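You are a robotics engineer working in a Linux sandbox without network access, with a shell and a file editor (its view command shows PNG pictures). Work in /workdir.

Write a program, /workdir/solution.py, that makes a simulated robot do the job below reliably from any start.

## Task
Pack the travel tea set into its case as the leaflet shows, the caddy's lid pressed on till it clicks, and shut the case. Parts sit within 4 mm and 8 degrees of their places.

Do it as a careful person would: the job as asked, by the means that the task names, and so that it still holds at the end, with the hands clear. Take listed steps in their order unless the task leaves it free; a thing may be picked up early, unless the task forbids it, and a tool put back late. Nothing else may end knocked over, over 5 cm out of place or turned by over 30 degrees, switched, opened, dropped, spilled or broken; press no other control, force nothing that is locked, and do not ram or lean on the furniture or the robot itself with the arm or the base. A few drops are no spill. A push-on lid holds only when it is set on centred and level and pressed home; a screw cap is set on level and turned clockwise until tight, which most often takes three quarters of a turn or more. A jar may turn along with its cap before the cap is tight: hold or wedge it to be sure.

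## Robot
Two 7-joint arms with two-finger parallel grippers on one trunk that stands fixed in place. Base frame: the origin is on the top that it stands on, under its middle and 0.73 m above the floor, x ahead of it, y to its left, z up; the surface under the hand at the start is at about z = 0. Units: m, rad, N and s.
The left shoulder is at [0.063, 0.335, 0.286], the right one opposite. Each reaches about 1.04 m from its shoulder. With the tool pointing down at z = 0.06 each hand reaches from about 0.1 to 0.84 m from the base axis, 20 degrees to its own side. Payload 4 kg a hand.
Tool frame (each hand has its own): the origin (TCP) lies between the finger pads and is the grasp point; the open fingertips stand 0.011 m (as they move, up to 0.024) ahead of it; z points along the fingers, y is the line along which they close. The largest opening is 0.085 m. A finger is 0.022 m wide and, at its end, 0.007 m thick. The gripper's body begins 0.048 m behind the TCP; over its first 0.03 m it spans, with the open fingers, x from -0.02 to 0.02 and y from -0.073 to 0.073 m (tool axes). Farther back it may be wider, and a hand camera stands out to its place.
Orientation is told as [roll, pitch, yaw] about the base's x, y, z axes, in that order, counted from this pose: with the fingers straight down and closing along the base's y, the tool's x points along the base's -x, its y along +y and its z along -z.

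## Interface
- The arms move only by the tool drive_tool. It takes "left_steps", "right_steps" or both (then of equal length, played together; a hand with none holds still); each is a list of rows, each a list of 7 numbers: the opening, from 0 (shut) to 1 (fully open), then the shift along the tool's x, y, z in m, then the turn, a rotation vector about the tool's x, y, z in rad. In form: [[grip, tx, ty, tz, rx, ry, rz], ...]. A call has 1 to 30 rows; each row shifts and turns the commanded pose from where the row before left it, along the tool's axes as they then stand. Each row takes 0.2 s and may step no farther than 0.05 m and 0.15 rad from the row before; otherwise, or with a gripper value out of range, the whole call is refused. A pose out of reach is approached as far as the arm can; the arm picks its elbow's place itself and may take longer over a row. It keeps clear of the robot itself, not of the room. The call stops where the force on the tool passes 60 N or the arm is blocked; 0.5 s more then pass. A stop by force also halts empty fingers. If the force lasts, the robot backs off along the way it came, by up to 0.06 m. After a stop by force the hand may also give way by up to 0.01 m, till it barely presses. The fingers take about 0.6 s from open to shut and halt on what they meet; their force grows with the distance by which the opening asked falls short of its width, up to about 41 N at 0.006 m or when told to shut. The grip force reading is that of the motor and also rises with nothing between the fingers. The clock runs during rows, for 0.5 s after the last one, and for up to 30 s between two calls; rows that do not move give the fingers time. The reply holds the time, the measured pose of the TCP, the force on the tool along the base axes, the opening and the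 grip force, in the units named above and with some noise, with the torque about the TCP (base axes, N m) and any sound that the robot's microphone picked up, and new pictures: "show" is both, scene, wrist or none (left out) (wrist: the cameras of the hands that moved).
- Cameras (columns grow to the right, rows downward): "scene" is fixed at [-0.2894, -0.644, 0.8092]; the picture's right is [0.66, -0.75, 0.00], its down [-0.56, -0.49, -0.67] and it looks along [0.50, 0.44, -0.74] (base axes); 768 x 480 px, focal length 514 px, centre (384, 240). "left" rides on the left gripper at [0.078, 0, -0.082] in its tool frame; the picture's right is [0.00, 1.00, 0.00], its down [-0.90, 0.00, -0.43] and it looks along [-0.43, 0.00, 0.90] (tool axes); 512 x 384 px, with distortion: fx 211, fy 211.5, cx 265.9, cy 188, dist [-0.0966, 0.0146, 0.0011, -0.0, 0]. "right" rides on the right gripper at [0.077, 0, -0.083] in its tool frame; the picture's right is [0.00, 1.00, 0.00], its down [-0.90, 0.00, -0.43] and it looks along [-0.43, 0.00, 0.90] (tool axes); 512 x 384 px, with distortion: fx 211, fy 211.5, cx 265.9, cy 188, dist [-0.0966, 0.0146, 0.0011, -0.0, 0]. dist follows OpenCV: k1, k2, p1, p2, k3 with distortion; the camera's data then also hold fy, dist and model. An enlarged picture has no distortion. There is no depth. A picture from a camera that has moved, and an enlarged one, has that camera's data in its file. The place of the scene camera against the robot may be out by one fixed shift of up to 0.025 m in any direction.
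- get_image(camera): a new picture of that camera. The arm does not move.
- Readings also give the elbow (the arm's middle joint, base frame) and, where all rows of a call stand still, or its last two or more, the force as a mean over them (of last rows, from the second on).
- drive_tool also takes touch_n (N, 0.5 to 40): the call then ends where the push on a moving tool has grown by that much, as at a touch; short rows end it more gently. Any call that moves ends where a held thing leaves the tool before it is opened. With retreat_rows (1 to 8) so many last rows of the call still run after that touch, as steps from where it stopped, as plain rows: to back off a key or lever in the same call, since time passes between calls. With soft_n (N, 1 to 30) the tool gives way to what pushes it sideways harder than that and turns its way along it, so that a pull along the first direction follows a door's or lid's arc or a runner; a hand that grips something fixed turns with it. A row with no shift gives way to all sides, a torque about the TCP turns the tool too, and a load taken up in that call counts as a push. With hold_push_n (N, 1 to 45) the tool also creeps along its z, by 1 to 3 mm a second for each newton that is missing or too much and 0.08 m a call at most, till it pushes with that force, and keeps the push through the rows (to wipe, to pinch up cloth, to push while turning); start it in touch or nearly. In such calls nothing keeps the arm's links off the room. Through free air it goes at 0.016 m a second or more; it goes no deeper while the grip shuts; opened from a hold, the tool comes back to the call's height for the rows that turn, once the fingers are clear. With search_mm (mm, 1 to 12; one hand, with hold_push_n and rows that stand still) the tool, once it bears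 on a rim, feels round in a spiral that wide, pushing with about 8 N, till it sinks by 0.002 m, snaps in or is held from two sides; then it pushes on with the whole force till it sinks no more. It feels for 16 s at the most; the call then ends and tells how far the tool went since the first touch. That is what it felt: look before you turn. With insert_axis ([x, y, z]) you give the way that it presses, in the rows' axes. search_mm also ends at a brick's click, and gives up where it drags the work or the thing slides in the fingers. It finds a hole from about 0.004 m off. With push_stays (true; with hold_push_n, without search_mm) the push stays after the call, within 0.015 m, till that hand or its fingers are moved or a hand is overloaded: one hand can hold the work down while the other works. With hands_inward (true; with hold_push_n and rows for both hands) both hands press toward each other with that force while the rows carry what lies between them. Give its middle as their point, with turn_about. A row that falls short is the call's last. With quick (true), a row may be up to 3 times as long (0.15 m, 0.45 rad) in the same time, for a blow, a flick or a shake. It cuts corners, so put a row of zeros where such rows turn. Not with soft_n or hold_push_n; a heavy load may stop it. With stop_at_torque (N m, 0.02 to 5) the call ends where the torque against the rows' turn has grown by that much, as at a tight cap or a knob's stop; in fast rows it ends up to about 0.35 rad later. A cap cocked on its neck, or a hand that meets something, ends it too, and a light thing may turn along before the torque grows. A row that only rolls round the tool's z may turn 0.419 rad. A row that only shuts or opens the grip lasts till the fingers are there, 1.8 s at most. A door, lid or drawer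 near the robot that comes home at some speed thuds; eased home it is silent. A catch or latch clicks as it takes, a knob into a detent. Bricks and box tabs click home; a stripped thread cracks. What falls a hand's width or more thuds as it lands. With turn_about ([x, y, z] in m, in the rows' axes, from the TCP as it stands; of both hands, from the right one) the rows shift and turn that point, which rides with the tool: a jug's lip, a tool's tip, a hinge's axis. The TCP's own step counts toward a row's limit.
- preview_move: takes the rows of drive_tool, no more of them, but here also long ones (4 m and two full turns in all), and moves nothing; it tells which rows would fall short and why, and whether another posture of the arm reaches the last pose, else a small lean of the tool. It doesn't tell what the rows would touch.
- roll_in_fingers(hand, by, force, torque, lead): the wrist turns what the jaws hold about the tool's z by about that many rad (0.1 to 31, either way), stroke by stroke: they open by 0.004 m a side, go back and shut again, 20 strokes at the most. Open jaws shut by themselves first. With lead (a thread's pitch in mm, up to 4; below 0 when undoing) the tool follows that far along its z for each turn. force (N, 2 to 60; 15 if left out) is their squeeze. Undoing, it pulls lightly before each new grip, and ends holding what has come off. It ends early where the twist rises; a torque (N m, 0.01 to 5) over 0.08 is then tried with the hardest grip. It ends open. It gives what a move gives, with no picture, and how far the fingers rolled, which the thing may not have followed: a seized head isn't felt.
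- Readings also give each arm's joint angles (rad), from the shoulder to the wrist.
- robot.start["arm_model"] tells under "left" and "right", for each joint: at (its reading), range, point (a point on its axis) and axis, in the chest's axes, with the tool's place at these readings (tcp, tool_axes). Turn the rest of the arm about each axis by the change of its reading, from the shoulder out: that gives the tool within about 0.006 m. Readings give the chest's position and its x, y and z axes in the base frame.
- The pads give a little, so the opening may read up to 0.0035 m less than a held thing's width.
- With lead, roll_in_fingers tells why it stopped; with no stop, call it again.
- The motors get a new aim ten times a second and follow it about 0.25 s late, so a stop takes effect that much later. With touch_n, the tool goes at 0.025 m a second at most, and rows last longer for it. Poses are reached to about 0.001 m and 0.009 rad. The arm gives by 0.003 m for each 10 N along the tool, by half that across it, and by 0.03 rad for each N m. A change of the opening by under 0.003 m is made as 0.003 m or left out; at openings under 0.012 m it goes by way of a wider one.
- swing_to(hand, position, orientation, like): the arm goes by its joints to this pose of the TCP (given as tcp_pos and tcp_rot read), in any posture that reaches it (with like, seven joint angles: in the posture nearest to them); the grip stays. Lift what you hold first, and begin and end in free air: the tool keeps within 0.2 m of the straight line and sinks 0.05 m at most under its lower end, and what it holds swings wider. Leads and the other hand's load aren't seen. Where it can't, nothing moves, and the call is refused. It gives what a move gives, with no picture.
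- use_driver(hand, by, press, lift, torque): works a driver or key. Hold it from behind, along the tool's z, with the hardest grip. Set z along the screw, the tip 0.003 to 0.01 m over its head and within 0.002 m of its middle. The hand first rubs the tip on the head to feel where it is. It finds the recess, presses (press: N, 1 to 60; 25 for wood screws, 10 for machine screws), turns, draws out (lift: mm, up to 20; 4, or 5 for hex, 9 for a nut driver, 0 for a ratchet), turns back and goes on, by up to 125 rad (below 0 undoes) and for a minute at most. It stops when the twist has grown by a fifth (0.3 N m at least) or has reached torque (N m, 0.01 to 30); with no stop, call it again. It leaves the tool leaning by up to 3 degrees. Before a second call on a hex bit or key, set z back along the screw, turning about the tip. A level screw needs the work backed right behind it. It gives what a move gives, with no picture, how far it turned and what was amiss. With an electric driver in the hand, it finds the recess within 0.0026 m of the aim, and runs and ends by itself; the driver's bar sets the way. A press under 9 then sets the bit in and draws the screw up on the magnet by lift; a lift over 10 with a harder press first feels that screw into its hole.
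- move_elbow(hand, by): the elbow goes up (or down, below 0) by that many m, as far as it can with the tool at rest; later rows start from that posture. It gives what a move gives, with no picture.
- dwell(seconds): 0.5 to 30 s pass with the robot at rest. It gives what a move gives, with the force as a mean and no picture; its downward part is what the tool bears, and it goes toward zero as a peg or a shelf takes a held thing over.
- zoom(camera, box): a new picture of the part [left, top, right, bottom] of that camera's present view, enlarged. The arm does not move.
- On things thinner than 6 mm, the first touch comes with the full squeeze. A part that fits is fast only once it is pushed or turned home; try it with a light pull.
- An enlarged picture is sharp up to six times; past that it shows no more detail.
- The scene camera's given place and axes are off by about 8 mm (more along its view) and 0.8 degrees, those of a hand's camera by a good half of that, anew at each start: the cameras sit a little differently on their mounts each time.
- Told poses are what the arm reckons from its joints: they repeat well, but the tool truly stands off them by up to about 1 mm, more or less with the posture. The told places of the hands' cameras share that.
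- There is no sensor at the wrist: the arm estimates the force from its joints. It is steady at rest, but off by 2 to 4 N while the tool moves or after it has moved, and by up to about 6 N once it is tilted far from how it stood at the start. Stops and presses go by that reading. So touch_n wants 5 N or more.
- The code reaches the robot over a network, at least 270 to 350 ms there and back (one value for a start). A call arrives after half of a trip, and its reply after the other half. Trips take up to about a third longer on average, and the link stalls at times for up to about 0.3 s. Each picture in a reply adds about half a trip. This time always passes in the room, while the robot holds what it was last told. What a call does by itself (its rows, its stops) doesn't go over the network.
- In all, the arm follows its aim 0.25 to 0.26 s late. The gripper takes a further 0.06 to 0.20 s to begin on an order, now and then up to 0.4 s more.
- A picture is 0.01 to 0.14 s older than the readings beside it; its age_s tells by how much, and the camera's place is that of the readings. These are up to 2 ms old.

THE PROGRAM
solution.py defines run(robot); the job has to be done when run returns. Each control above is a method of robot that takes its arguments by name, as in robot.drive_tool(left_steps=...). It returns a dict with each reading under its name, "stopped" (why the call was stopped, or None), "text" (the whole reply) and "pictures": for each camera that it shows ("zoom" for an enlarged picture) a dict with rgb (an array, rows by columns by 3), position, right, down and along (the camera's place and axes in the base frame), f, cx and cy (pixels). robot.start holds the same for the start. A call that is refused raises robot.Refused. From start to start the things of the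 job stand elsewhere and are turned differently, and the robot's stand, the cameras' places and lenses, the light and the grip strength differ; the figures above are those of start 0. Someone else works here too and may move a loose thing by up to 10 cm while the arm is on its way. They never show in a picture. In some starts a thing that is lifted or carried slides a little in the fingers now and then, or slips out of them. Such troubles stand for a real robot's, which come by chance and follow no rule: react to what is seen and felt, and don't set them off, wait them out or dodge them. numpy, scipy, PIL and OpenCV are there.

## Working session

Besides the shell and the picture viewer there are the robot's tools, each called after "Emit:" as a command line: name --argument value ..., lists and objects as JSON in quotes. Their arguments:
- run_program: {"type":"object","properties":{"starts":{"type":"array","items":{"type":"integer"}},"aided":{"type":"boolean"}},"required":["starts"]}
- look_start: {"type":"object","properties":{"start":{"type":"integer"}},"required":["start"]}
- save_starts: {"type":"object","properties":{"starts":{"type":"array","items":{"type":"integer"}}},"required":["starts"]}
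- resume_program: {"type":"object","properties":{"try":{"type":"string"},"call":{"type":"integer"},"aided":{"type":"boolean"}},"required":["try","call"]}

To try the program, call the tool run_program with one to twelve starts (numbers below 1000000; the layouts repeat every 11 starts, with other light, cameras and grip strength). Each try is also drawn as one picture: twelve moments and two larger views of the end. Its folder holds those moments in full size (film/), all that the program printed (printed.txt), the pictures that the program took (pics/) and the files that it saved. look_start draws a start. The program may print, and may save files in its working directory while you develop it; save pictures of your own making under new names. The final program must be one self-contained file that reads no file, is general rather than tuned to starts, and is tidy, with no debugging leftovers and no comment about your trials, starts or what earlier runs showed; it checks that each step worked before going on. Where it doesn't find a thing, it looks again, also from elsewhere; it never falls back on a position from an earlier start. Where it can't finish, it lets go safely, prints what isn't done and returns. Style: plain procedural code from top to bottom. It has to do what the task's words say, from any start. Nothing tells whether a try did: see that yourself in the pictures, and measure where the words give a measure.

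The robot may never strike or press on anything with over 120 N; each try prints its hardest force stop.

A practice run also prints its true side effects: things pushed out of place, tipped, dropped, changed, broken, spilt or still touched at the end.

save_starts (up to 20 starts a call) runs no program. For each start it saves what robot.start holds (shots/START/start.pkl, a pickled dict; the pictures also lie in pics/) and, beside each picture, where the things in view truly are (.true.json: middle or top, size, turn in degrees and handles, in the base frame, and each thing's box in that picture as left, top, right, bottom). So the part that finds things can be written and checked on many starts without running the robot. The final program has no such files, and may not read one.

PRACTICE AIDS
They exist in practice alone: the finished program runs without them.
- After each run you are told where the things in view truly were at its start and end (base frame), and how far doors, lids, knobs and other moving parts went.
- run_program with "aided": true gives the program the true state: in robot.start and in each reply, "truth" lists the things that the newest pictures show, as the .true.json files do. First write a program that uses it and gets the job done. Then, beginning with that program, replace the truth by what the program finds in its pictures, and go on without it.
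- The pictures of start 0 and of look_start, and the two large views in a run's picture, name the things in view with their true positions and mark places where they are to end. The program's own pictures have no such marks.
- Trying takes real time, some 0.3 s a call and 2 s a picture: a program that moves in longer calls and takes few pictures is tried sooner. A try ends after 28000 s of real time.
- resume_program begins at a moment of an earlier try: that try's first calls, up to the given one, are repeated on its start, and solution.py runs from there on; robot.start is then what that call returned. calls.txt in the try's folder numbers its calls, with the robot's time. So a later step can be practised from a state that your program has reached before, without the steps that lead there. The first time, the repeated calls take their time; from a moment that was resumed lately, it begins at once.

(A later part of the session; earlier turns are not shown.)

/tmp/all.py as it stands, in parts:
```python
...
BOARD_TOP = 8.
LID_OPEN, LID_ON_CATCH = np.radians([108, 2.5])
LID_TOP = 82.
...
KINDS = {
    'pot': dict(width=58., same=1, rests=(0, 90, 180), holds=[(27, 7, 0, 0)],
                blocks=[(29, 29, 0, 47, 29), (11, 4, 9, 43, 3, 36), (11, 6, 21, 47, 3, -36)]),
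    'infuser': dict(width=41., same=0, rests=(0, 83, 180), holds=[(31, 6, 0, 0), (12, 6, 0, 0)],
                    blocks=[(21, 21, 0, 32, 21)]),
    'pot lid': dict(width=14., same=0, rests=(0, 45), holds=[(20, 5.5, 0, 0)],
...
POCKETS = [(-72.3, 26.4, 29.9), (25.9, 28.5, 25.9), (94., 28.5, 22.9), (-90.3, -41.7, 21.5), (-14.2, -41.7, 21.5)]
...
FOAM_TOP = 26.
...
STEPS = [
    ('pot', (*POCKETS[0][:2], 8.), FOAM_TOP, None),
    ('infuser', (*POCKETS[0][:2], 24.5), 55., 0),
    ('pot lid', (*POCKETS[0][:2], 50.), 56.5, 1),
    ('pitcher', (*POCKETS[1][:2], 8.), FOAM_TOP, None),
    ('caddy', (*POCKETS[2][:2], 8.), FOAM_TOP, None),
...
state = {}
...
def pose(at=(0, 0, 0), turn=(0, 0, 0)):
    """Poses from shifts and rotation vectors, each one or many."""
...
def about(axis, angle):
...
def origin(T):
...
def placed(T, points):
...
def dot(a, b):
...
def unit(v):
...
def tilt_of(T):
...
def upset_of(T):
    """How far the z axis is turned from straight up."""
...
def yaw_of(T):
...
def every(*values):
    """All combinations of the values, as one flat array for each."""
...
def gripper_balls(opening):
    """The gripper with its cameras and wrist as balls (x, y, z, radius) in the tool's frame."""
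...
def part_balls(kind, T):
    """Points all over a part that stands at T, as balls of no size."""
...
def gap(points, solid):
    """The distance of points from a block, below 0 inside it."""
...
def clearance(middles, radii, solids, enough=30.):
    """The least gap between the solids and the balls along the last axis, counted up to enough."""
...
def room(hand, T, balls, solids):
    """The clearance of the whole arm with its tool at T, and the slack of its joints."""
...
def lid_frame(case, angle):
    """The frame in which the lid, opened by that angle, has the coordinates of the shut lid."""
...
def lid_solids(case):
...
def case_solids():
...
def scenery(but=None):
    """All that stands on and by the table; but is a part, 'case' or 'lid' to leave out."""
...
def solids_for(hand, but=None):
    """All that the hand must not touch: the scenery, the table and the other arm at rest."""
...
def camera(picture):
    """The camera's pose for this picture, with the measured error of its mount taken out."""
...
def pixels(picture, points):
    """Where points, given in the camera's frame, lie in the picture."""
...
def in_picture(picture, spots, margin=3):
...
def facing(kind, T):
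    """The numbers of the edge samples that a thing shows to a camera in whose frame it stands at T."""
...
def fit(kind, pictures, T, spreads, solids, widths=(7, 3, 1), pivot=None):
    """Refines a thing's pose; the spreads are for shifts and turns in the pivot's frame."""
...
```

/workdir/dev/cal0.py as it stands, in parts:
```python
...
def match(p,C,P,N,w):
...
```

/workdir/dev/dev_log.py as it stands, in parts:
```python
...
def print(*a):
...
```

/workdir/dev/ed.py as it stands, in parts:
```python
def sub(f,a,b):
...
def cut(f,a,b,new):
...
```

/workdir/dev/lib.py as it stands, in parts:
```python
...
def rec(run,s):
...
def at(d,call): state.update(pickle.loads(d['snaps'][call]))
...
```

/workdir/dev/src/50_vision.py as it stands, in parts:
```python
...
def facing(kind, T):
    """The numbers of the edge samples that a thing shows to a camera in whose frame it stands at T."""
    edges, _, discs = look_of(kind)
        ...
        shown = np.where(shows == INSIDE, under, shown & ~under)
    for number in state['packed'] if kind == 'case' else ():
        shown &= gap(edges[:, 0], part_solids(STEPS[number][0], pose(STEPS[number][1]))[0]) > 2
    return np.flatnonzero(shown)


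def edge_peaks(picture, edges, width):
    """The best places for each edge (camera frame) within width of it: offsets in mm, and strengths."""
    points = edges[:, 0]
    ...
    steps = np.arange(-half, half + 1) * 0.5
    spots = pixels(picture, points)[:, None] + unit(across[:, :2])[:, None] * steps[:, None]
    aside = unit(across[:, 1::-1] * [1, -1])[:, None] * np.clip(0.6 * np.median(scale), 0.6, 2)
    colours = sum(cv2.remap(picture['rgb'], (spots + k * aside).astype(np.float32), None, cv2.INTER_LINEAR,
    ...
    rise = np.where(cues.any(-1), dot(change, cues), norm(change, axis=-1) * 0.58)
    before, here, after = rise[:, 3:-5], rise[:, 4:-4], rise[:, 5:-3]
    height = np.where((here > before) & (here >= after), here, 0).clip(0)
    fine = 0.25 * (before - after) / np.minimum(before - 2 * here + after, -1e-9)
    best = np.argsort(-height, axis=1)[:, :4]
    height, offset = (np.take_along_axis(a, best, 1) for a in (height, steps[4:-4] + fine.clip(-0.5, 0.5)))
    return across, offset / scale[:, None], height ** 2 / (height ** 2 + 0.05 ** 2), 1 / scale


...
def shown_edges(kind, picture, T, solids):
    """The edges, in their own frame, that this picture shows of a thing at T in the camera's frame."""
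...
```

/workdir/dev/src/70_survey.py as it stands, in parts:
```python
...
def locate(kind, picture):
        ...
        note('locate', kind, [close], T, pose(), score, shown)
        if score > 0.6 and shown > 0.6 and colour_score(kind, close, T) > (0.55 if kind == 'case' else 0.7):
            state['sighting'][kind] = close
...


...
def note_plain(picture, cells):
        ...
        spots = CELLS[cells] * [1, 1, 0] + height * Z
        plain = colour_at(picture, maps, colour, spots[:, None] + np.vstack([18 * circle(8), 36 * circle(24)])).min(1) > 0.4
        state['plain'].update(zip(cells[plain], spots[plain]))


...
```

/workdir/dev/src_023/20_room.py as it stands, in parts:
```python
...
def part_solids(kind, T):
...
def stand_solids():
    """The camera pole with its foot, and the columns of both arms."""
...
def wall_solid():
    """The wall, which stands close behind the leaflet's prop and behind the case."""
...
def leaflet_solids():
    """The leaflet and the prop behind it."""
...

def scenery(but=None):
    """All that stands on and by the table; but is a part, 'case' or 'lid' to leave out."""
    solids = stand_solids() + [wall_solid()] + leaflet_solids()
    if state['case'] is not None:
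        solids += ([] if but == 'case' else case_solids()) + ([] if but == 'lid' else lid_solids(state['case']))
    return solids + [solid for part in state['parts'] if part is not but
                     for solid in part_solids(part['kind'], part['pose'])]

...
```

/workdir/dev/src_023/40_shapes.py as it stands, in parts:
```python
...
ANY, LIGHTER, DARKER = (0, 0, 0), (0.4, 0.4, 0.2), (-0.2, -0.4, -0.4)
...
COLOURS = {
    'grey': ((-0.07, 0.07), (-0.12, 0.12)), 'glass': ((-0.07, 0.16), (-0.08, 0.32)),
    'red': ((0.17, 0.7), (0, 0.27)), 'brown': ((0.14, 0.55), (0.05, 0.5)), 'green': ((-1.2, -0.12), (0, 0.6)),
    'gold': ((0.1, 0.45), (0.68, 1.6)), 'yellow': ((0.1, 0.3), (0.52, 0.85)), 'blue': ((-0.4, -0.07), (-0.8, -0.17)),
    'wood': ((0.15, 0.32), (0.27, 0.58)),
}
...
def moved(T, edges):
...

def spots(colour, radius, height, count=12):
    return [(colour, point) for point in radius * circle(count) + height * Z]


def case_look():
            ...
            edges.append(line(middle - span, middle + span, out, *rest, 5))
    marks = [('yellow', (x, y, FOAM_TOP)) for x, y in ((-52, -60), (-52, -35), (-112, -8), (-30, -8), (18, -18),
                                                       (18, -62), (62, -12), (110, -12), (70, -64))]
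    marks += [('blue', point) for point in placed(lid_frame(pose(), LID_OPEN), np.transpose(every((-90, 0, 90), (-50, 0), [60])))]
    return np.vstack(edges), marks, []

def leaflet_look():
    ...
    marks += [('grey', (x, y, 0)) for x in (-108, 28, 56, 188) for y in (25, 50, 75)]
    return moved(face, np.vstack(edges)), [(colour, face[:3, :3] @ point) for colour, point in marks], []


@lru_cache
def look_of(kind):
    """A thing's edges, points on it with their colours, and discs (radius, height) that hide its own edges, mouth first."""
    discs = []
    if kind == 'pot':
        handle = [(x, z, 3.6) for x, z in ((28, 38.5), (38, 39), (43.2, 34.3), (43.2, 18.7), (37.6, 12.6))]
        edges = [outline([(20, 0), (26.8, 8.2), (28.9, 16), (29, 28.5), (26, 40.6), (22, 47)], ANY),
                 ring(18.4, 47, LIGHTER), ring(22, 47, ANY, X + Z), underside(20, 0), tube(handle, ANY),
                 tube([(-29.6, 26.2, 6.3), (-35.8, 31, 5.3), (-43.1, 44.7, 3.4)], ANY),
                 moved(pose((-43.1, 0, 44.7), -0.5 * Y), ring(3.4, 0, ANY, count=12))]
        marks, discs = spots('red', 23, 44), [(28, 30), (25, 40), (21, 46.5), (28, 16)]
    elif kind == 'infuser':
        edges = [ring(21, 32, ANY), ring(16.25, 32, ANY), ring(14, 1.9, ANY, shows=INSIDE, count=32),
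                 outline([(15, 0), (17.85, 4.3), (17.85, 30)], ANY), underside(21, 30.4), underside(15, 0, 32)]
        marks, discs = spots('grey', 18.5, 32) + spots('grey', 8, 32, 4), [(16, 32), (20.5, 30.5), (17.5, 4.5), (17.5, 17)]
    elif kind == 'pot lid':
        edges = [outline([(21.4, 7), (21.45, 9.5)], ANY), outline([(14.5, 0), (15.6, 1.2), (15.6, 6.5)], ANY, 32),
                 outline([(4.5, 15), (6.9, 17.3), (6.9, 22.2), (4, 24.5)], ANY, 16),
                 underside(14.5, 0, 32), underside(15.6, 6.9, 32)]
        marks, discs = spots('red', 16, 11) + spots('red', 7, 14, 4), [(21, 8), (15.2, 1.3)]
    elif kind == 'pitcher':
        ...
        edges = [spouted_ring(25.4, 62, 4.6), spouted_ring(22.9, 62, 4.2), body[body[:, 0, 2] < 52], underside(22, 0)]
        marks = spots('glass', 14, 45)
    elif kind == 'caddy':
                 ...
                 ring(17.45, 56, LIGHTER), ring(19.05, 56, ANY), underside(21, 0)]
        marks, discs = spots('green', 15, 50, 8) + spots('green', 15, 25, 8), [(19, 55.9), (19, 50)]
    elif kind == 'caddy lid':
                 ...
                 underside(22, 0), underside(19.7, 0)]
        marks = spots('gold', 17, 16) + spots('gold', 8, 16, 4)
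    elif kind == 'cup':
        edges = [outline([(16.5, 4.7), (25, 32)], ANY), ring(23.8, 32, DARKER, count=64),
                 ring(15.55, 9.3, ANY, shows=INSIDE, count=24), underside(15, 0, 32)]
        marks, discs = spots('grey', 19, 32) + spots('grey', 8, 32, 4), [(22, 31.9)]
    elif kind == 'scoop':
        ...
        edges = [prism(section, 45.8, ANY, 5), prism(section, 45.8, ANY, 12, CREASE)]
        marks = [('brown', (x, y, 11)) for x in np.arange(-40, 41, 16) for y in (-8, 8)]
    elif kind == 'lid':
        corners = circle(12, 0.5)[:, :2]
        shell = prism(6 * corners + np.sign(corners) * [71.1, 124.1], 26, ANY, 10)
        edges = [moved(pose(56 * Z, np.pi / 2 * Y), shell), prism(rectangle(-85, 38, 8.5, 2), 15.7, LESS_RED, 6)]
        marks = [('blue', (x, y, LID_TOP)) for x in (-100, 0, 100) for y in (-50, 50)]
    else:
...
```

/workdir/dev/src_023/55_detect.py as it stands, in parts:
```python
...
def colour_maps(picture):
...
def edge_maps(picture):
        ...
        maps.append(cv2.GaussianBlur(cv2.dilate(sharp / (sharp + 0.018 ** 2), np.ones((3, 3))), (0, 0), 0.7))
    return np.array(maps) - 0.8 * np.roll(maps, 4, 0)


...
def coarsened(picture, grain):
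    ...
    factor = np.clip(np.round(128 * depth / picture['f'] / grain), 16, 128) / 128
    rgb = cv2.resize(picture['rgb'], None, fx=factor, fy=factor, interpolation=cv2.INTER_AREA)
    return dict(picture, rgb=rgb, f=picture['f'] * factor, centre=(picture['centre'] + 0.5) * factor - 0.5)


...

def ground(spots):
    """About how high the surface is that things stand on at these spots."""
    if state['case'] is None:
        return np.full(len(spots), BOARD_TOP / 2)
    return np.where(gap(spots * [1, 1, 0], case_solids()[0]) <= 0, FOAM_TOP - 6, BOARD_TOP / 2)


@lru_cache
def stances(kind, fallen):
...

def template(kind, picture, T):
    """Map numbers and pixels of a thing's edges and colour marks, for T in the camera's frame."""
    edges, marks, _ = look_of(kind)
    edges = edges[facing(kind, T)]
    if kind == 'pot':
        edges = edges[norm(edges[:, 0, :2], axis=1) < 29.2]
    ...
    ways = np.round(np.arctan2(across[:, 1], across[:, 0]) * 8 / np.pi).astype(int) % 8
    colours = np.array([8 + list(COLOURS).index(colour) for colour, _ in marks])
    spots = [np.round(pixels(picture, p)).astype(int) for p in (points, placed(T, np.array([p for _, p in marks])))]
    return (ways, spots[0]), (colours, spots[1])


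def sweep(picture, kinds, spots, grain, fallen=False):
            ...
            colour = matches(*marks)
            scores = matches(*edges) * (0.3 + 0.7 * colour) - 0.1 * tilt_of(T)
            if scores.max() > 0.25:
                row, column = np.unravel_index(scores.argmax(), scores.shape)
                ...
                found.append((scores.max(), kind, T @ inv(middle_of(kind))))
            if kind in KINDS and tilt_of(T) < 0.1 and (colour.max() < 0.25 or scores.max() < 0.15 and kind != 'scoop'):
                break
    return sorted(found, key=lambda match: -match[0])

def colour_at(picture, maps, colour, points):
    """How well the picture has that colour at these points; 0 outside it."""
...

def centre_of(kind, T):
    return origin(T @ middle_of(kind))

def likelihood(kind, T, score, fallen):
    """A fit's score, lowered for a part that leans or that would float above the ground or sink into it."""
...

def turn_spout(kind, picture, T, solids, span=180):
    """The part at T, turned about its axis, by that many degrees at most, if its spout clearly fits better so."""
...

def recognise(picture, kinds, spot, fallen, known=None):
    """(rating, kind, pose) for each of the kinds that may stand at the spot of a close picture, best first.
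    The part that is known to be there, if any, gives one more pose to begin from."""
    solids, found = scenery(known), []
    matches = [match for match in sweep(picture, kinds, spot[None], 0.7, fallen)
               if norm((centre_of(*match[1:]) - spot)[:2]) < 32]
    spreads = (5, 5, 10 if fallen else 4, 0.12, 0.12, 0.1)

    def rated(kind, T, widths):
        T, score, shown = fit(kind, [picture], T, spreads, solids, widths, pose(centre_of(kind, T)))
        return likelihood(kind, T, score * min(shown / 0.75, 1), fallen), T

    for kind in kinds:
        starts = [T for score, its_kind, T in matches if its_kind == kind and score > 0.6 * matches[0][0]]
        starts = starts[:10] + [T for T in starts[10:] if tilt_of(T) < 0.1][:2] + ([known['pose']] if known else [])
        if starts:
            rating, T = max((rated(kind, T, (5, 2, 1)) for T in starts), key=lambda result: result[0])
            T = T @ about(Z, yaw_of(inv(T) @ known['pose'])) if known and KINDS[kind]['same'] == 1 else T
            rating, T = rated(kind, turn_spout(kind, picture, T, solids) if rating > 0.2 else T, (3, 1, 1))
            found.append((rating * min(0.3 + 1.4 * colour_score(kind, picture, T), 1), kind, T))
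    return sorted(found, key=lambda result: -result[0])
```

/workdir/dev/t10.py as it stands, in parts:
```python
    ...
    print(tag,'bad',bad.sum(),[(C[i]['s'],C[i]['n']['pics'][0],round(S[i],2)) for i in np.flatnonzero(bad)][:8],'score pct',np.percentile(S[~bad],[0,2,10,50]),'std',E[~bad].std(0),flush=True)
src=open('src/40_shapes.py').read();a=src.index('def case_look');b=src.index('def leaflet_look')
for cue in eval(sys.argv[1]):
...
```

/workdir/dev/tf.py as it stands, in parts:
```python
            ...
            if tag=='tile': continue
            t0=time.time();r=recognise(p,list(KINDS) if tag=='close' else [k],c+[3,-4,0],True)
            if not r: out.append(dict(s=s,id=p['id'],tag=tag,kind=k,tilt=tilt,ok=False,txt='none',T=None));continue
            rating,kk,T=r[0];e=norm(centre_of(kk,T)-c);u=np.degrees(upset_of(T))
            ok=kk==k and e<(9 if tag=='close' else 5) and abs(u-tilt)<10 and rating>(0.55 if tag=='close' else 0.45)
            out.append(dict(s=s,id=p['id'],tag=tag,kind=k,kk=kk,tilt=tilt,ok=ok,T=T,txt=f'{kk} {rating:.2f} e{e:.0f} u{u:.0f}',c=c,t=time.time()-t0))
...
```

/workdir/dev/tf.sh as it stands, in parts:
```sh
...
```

View /workdir/pics/a.png

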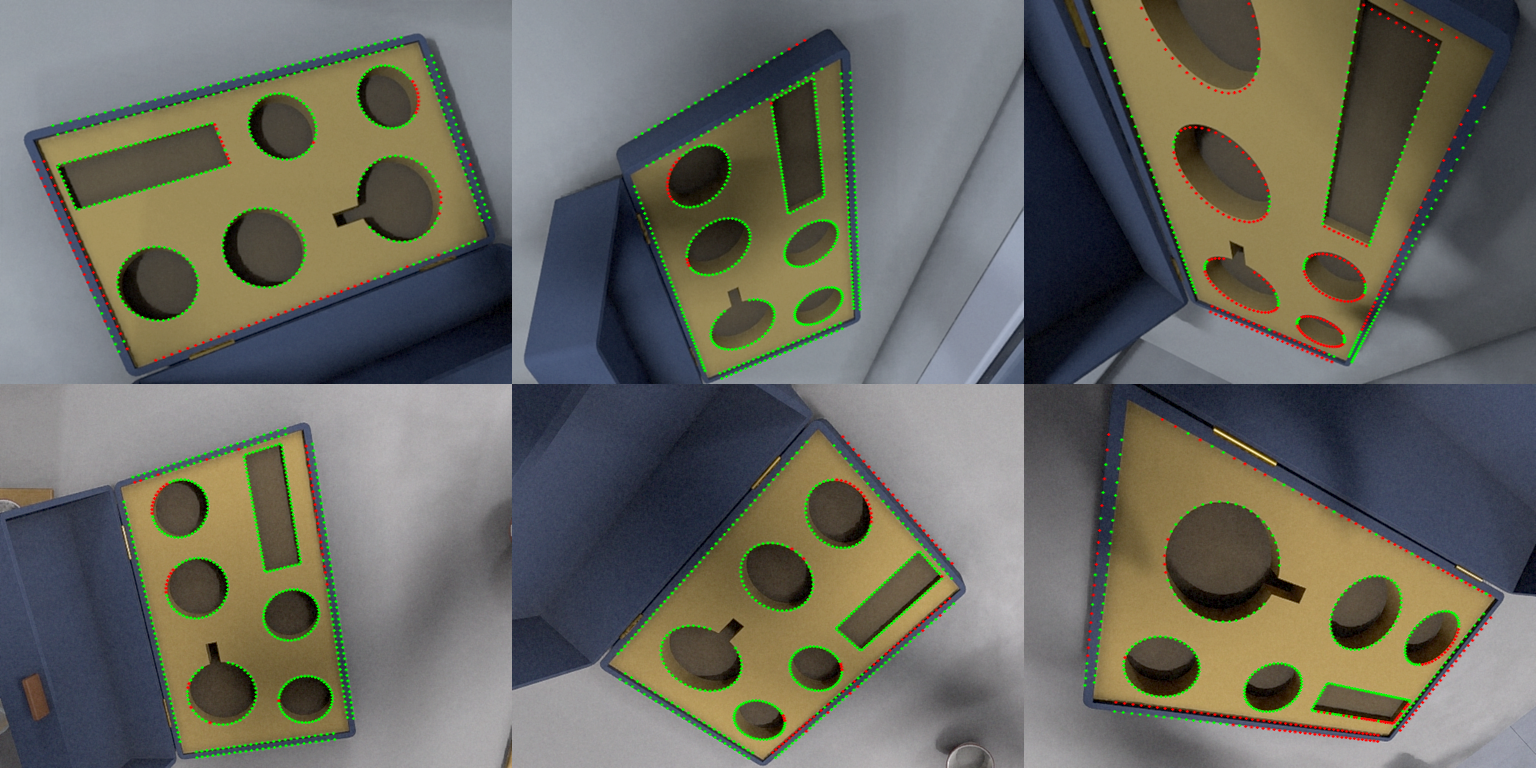

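```bash
cd /workdir/runs/023_start41; awk '/^#4[7-9] |^#5[01] /{p=1} /^#52 /{p=0} p' texts.txt | grep -v "allow a turn\|moment\|finger_force" | cut -c1-220; cd /workdir/dev; python - <<'E'
from lib import *
d=rec('023',41);at(d,50)
h=state['hand'];print(h,room(h,state['aim'][h][None],gripper_balls(85),solids_for(h)))
E
```

```text
#47 drive_tool {"left_steps": 15}
time_s: 123.2
left_tcp_pos: [0.2578, -0.0837, 0.4257]
left_tcp_rot: [0.148, -0.587, -1.78]
left_wrist_force: [0.5, 0.2, 1.2]
left_opening: 0.0851
left_joint angles: [1.122, -0.028, 0.218, 1.682, -0.387, 1.011, -2.182]
left_elbow: [0.0602, 0.342, 0.706]
#48 zoom {"camera": "left", "box": [261.8037379613656, 26.725198880980486, 414.09169561970333, 140.9411671247338]}
2.89 times; it has an f, cx and cy of its own
#49 drive_tool {"left_steps": 10}
time_s: 126.7
left_tcp_pos: [0.4573, -0.2159, 0.2072]
left_tcp_rot: [-0.229, -0.574, -0.986]
left_wrist_force: [-0.7, 1.2, 0.8]
left_opening: 0.0851
left_joint angles: [0.922, 0.644, 0.218, 1.48, -0.819, 0.661, -2.299]
left_elbow: [0.218, 0.1311, 0.6217]
#50 drive_tool {"left_steps": 3}
time_s: 128.1
left_tcp_pos: [0.533, -0.2454, 0.1365]
left_tcp_rot: [-0.349, -0.557, -0.737]
left_wrist_force: [-1.0, 0.3, 1.4]
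left_opening: 0.0851
left_joint angles: [0.841, 0.871, 0.197, 1.295, -0.941, 0.62, -2.368]
left_elbow: [0.2789, 0.0931, 0.5561]
#51 zoom {"camera": "left", "box": [73.10198464708003, 1.0, 350.9467245184986, 209.38355490356395]}
1.59 times; it has an f, cx and cy of its own
left (array([30.]), array([0.34]))
```

```bash
cd /workdir/dev
python - <<'E'
from ed import *
sub('40_shapes.py','''def spots(colour, radius, height, count=12):
    return [(colour, point) for point in radius * circle(count) + height * Z]
''','''def spots(colour, radius, height, face=Z, count=12):
    """Colour marks in a circle, on a surface that faces this way at the circle's +x side."""
    return [(colour, radius * out + height * Z, face[0] * out + face[2] * Z) for out in circle(count)]
''')
sub('40_shapes.py','''[('yellow', (x, y, FOAM_TOP)) for x, y in ((-52, -60), (-52, -35), (-112, -8), (-30, -8), (18, -18),
                                                       (18, -62), (62, -12), (110, -12), (70, -64))]
    marks += [('blue', point) for point in placed(lid_frame(pose(), LID_OPEN), np.transpose(every((-90, 0, 90), (-50, 0), [60])))]
''','''[('yellow', (x, y, FOAM_TOP), Z) for x, y in ((-52, -60), (-52, -35), (-112, -8), (-30, -8), (18, -18),
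                                                          (18, -62), (62, -12), (110, -12), (70, -64))]
    in_lid = np.transpose(every((-90, 0, 90), (-50, 0), [60]))
    marks += [('blue', point, Z) for point in placed(lid_frame(pose(), LID_OPEN), in_lid)]
''')
sub('40_shapes.py',"[(colour, face[:3, :3] @ point) for colour, point in marks]","[(colour, face[:3, :3] @ point, Z) for colour, point in marks]")
sub('40_shapes.py',"""marks, discs = spots('red', 23, 44), [(28, 30), (25, 40), (21, 46.5), (28, 16)]""",
"""marks = spots('red', 23, 44, X + 2 * Z) + spots('red', 28, 24, X) + spots('red', 15, 0, -Z)
        discs = [(28, 30), (25, 40), (21, 46.5), (28, 16)]""")
sub('40_shapes.py',"""marks, discs = spots('grey', 18.5, 32) + spots('grey', 8, 32, 4), [(16, 32), (20.5, 30.5), (17.5, 4.5), (17.5, 17)]""",
"""marks = spots('grey', 18.5, 32) + spots('grey', 8, 32, Z, 4) + spots('grey', 17, 14, X) + spots('grey', 9, 0, -Z)
        discs = [(16, 32), (20.5, 30.5), (17.5, 4.5), (17.5, 17)]""")
sub('40_shapes.py',"""marks, discs = spots('red', 16, 11) + spots('red', 7, 14, 4), [(21, 8), (15.2, 1.3)]""",
"""marks = spots('red', 16, 11, X + 3 * Z) + spots('red', 7, 14, X + Z, 4) + spots('red', 11, 0, -Z)
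        discs = [(21, 8), (15.2, 1.3)]""")
sub('40_shapes.py',"""marks = spots('glass', 14, 45)""","""marks = spots('glass', 14, 45) + spots('glass', 20, 25, X) + spots('glass', 14, 10, -Z)""")
sub('40_shapes.py',"""marks, discs = spots('green', 15, 50, 8) + spots('green', 15, 25, 8), [(19, 55.9), (19, 50)]""",
"""marks = spots('green', 15, 50) + spots('green', 20, 10, X) + spots('green', 20, 35, X) + spots('green', 15, 0, -Z)
        discs = [(19, 55.9), (19, 50)]""")
sub('40_shapes.py',"""marks = spots('gold', 17, 16) + spots('gold', 8, 16, 4)""",
"""marks = spots('gold', 17, 16) + spots('gold', 8, 16, Z, 4) + spots('gold', 21, 8, X) + spots('gold', 14, 0, -Z)""")
sub('40_shapes.py',"""marks, discs = spots('grey', 19, 32) + spots('grey', 8, 32, 4), [(22, 31.9)]""",
"""marks = spots('grey', 19, 32) + spots('grey', 8, 32, Z, 4) + spots('red', 20, 17, X - 0.3 * Z, 20) + spots('red', 10, 0, -Z)
        discs = [(22, 31.9), (16.3, 4.7), (20, 17)]""")
sub('40_shapes.py',"""edges = [outline([(16.5, 4.7), (25, 32)], ANY), ring(23.8, 32, DARKER, count=64),""",
"""edges = [outline([(16.5, 4.7), (25, 32)], ANY), outline([(15, 0), (15, 4)], ANY, 32), ring(23.8, 32, DARKER, count=64),""")
sub('40_shapes.py',"""[('brown', (x, y, 11)) for x in np.arange(-40, 41, 16) for y in (-8, 8)]""",
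"""[('brown', (x, y, 11), 0 * Z) for x in np.arange(-40, 41, 16) for y in (-8, 8)]""")
sub('40_shapes.py',"""[('blue', (x, y, LID_TOP)) for""","""[('blue', (x, y, LID_TOP), Z) for""")
sub('55_detect.py','''def template(kind, picture, T):
    """Map numbers and pixels of a thing's edges and colour marks, for T in the camera's frame."""
    edges, marks, _ = look_of(kind)
    edges = edges[facing(kind, T)]
''','''@lru_cache
def marks_of(kind):
    colours, points, faces = zip(*look_of(kind)[1])
    return np.array([list(COLOURS).index(colour) for colour in colours]), np.array(points, float), unit(np.array(faces))


def shown_marks(kind, T):
    """Colour numbers and places of the marks that a thing shows to a camera in whose frame it stands at T."""
    colours, points, faces = marks_of(kind)
    aslant = dot(faces, unit(origin(inv(T)) - points))
    shown = aslant >= min(0.35, aslant.max())
    return colours[shown], placed(T, points[shown])


def template(kind, picture, T):
    """Map numbers and pixels of a thing's edges and colour marks, for T in the camera's frame."""
    edges = look_of(kind)[0][facing(kind, T)]
''')
sub('55_detect.py','''    colours = np.array([8 + list(COLOURS).index(colour) for colour, _ in marks])
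    spots = [np.round(pixels(picture, p)).astype(int) for p in (points, placed(T, np.array([p for _, p in marks])))]
    return (ways, spots[0]), (colours, spots[1])
''','''    colours, marks = shown_marks(kind, T)
    spots = [np.round(pixels(picture, p)).astype(int) for p in (points, marks)]
    return (ways, spots[0]), (8 + colours, spots[1])
''')
cut('55_detect.py','def colour_at(','def centre_of','''def colour_at(picture, maps, colours, points):
    """How well the picture has these colours at these points of the camera's frame; 0 outside it."""
    spots = pixels(picture, points)
    inside = in_picture(picture, spots)
    columns, rows = np.moveaxis(np.where(inside[..., None], spots, 0).astype(int), -1, 0)
    return maps[colours, rows, columns] * inside


def colour_score(kind, picture, maps, T):
    return colour_at(picture, maps, *shown_marks(kind, inv(camera(picture)) @ T)).mean()


''')
sub('70_survey.py',"colour_score(kind, close, T)","colour_score(kind, close, colour_maps(close), T)")
sub('70_survey.py','''        plain = colour_at(picture, maps, colour, spots[:, None] + np.vstack([18 * circle(8), 36 * circle(24)])).min(1) > 0.4
''','''        points = placed(inv(camera(picture)), spots[:, None] + np.vstack([18 * circle(8), 36 * circle(24)]))
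        plain = colour_at(picture, maps, list(COLOURS).index(colour), points).min(1) > 0.4
''')
cut('55_detect.py','def ground(','@lru_cache\ndef stances','''def ground(spots):
    """About how high the surface is that things stand on at these spots."""
    if state['case'] is None:
        return np.full(len(spots), BOARD_TOP / 2)
    return np.where(gap(spots * [1, 1, 0], case_solids()[0]) <= 0, FOAM_TOP - 2, BOARD_TOP / 2)


''')
cut('55_detect.py','def likelihood(','def turn_spout','''def oddness(kind, T, fallen):
    """How much a part's pose tells against it: by leaning, by floating above the ground or by sinking into it."""
    height = part_balls(kind, T)[:, 2].min() - ground(origin(T)[None])[0]
    near_case = fallen and clearance(centre_of(kind, T)[None], 0., case_solids() + lid_solids(state['case']), 60.) < 45
    off_rest = np.abs(upset_of(T) - np.radians(KINDS[kind]['rests'][:1 + 3 * fallen])).min()
    return 0.15 * off_rest + 0.015 * upset_of(T) + 0.02 * abs(height - np.clip(height, *((-20, 30) if near_case else (-7, 7))))


''')
cut('55_detect.py','def recognise(',None,'''def recognise(picture, kinds, spot, fallen, known=None):
    """(rating, kind, pose) for each of the kinds that may stand at the spot of a close picture, best first.
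    The part that is known to be there, if any, gives one more pose to begin from."""
    solids, maps, found = scenery(known), colour_maps(picture), []
    matches = [match for match in sweep(picture, kinds, spot[None], 0.7, fallen)
               if norm((centre_of(*match[1:]) - spot)[:2]) < 32]
    spreads = (5, 5, 6 if fallen else 4, 0.12, 0.12, 0.1)

    def rated(kind, T, widths):
        T, score, shown = fit(kind, [picture], T, spreads, solids, widths, pose(centre_of(kind, T)))
        rating = score * min(shown / 0.75, 1) - oddness(kind, T, fallen)
        return rating * min(0.3 + 1.4 * colour_score(kind, picture, maps, T), 1), kind, T

    def evidence(result):
        rating, kind, T = result
        return (rating - 0.2) * len(facing(kind, inv(camera(picture)) @ T)) ** 0.5

    for kind in kinds:
        starts = [T for score, its_kind, T in matches if its_kind == kind and score > 0.6 * matches[0][0]]
        starts = starts[:10] + [T for T in starts[10:] if tilt_of(T) < 0.1][:2] + ([known['pose']] if known else [])
        if starts:
            rating, _, T = best = max((rated(kind, T, (5, 2, 1)) for T in starts), key=evidence)
            if fallen:
                flips = T @ middle_of(kind) @ about(np.array([X, Y]), np.pi) @ inv(middle_of(kind))
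                rating, _, T = max([best] + [rated(kind, flip, (5, 2, 1)) for flip in flips], key=evidence)
            T = T @ about(Z, yaw_of(inv(T) @ known['pose'])) if known and KINDS[kind]['same'] == 1 else T
            found.append(rated(kind, turn_spout(kind, picture, T, solids) if rating > 0.2 else T, (3, 1, 1)))
    return sorted(found, key=lambda result: -result[0])
''')
sub('55_detect.py',"about(np.array([X, Y]), np.pi)","pose(turn=np.pi * np.array([X, Y]))")
sub('55_detect.py','''            if kind in KINDS and tilt_of(T) < 0.1 and (colour.max() < 0.25 or scores.max() < 0.15 and kind != 'scoop'):
''','''            if kind in KINDS and not fallen and tilt_of(T) < 0.1 and (colour.max() < 0.25 or scores.max() < 0.15 and kind != 'scoop'):
''')
sub('55_detect.py',"- 0.1 * tilt_of(T)\n","- (0.02 if fallen else 0.1) * tilt_of(T)\n")
E
time bash tf.sh
```

```text
189 bad 44 close 32 time 3.9056718488218922
real	6m27.361s
user	12m23.100s
sys	0m1.514s
```

View /workdir/pics/a.png

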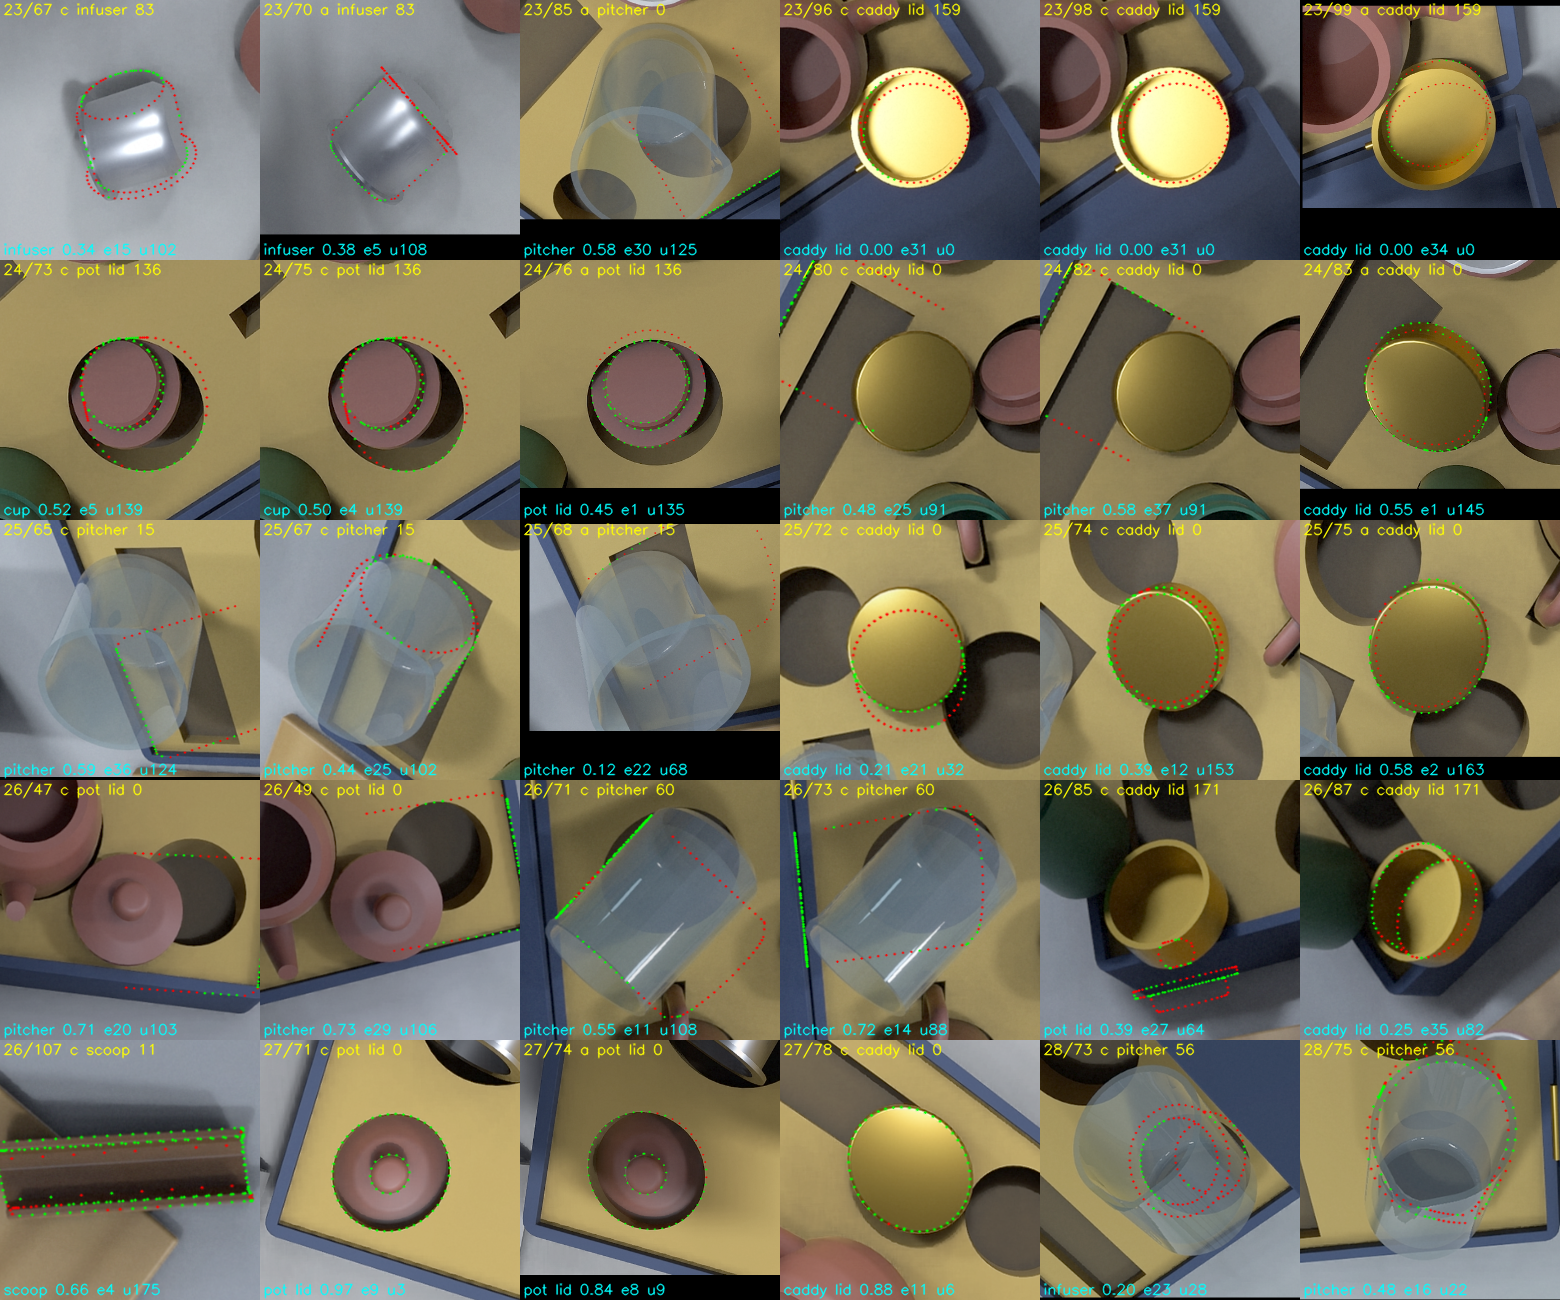

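```bash
cd /workdir/dev; python - <<'E'
from ed import *
sub('50_vision.py','''    for number in state['packed'] if kind == 'case' else ():
        shown &= gap(edges[:, 0], part_solids(STEPS[number][0], pose(STEPS[number][1]))[0]) > 2
    return np.flatnonzero(shown)
''','''    for number in state['packed'] if kind == 'case' else ():
        shown &= gap(edges[:, 0], part_solids(STEPS[number][0], pose(STEPS[number][1]))[0]) > 2
    numbers = np.flatnonzero(shown)
    points = placed(T, edges[numbers, 0])
    cells = np.round((points[:, 0] + 1j * points[:, 1]) / points[:, 2] * T[2, 3] / 1.5)
    return numbers[np.sort(np.unique(cells, return_index=True)[1])]
''')
sub('50_vision.py','''    """The numbers of the edge samples that a thing shows to a camera in whose frame it stands at T."""''',
'''    """The numbers of the edge samples that a thing shows to a camera in whose frame it stands at T;
    of those that the camera sees in one place, only one."""''')
sub('50_vision.py','''    before, here, after = rise''','''    if 'new' in picture:
        rise *= cv2.remap(picture['new'], spots.astype(np.float32), None, cv2.INTER_NEAREST)
    before, here, after = rise''')
sub('50_vision.py','''    height = np.where((here > before) & (here >= after), here, 0).clip(0)
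''','''    height = np.where((here > before) & (here >= after) & (before * after != 0), here, 0).clip(0)
''')
sub('55_detect.py','''    return np.array(maps) - 0.8 * np.roll(maps, 4, 0)
''','''    return (np.array(maps) - 0.8 * np.roll(maps, 4, 0)) * picture.get('new', 1)


def without_known(picture, but):
    """The picture with a mask that leaves out the edges of the case and of the known parts, but for that one."""
    mask = np.ones(picture['rgb'].shape[:2], np.float32)
    things = [(part['kind'], part['pose'], part) for part in state['parts'] if part is not but]
    for kind, T, thing in [('case', state['case'], 'case'), ('floors', state['case'], 'case')] + things:
        T = inv(camera(picture)) @ T
        edges = moved(T, shown_edges(kind, picture, T, scenery(thing, but))[0])
        ends = pixels(picture, edges[:, None, 0] + edges[:, None, 1] * [[-2.5], [2.5]])
        for (a, b), depth in zip(np.round(ends).astype(int).tolist(), edges[:, 0, 2]):
            cv2.line(mask, a, b, 0, int(2 * picture['f'] / depth) + 1)
    return dict(picture, new=mask)
''')
sub('55_detect.py','''    rgb = cv2.resize(picture['rgb'], None, fx=factor, fy=factor, interpolation=cv2.INTER_AREA)
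    return dict(picture, rgb=rgb, f=picture['f'] * factor, centre=(picture['centre'] + 0.5) * factor - 0.5)
''','''    shrunk = {name: cv2.resize(picture[name], None, fx=factor, fy=factor, interpolation=cv2.INTER_AREA)
              for name in ('rgb', 'new') if name in picture}
    return dict(picture, **shrunk, f=picture['f'] * factor, centre=(picture['centre'] + 0.5) * factor - 0.5)
''')
sub('55_detect.py','''    solids, maps, found = scenery(known), colour_maps(picture), []
''','''    picture = without_known(picture, known) if fallen else picture
    solids, maps, found = scenery(known), colour_maps(picture), []
''')
sub('20_room.py','''def scenery(but=None):
    """All that stands on and by the table; but is a part, 'case' or 'lid' to leave out."""
    solids = stand_solids() + [wall_solid()] + leaflet_solids()
    if state['case'] is not None:
        solids += ([] if but == 'case' else case_solids()) + ([] if but == 'lid' else lid_solids(state['case']))
    return solids + [solid for part in state['parts'] if part is not but
''','''def scenery(*but):
    """All that stands on and by the table, but for the parts, 'case' or 'lid' that are named."""
    solids, but = stand_solids() + [wall_solid()] + leaflet_solids(), [b if isinstance(b, str) else id(b) for b in but]
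    if state['case'] is not None:
        solids += ([] if 'case' in but else case_solids()) + ([] if 'lid' in but else lid_solids(state['case']))
    return solids + [solid for part in state['parts'] if id(part) not in but
''')
sub('40_shapes.py','''    elif kind == 'lid':
''','''    elif kind == 'floors':
        edges, marks = [moved(pose((x, y, 0)), ring(radius, 8, ANY)) for x, y, radius in POCKETS], []
    elif kind == 'lid':
''')
sub('/workdir/dev/tf.py',"recognise(p,list(KINDS) if tag=='close' else [k],","recognise(p,[k],")
sub('/workdir/dev/tf.py',"e<(9 if tag=='close' else 5)","e<(12 if tag=='close' else 6)")
E
time bash tf.sh
```

```text
189 bad 39 close 25 time 0.9412703324878027
real	1m38.258s
user	3m5.997s
sys	0m1.692s
```

View /workdir/pics/a.png

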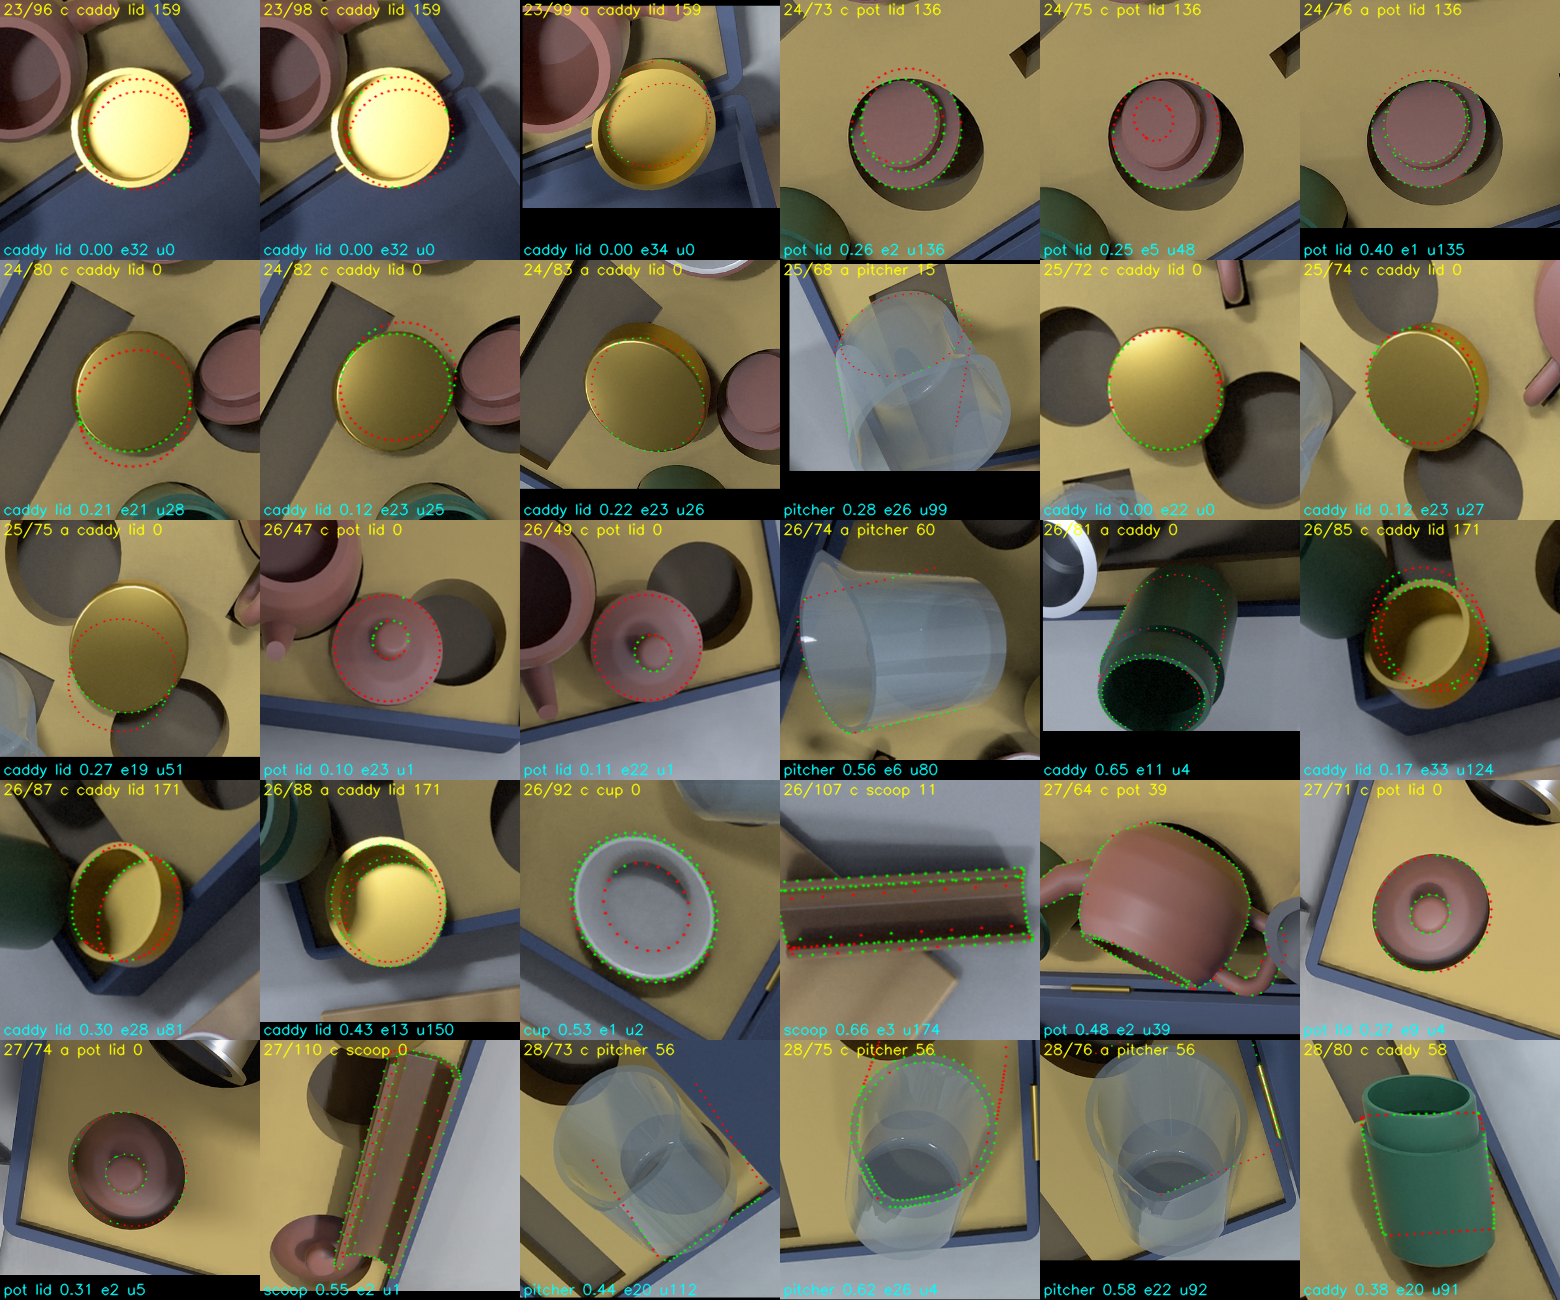

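```bash
cd /workdir/dev; python - <<'E'
from ed import *
sub('55_detect.py',"gap(spots * [1, 1, 0], case_solids()[0]) <= 0","gap(spots * [1, 1, 0] + 13 * Z, case_solids()[0]) < 0")
sub('50_vision.py','''    if 'new' in picture:
        rise *= cv2.remap(picture['new'], spots.astype(np.float32), None, cv2.INTER_NEAREST)
''','')
sub('50_vision.py',''' & (before * after != 0), here''',''', here''')
sub('50_vision.py','''    return across, offset / scale[:, None], height ** 2 / (height ** 2 + 0.05 ** 2), 1 / scale
''','''    strength = height ** 2 / (height ** 2 + 0.05 ** 2)
    if 'new' in picture:
        strength *= cv2.remap(picture['new'], np.take_along_axis(spots, best[..., None] + 4, 1), None, cv2.INTER_NEAREST)
    return across, offset / scale[:, None], strength, 1 / scale
''')
sub('50_vision.py',"    spots = pixels(picture, points)[:, None] + unit(across[:, :2])[:, None] * steps[:, None]\n","    spots = np.float32(pixels(picture, points)[:, None] + unit(across[:, :2])[:, None] * steps[:, None])\n")
sub('55_detect.py',"cv2.line(mask, a, b, 0, ","cv2.line(mask, a, b, 0.5, ")
sub('55_detect.py',"a mask that leaves out the edges","a mask that plays down the edges")
E
time bash tf.sh
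```

```text
189 bad 19 close 11 time 0.9777795826947248
real	1m40.925s
user	3m12.834s
sys	0m1.505s
```

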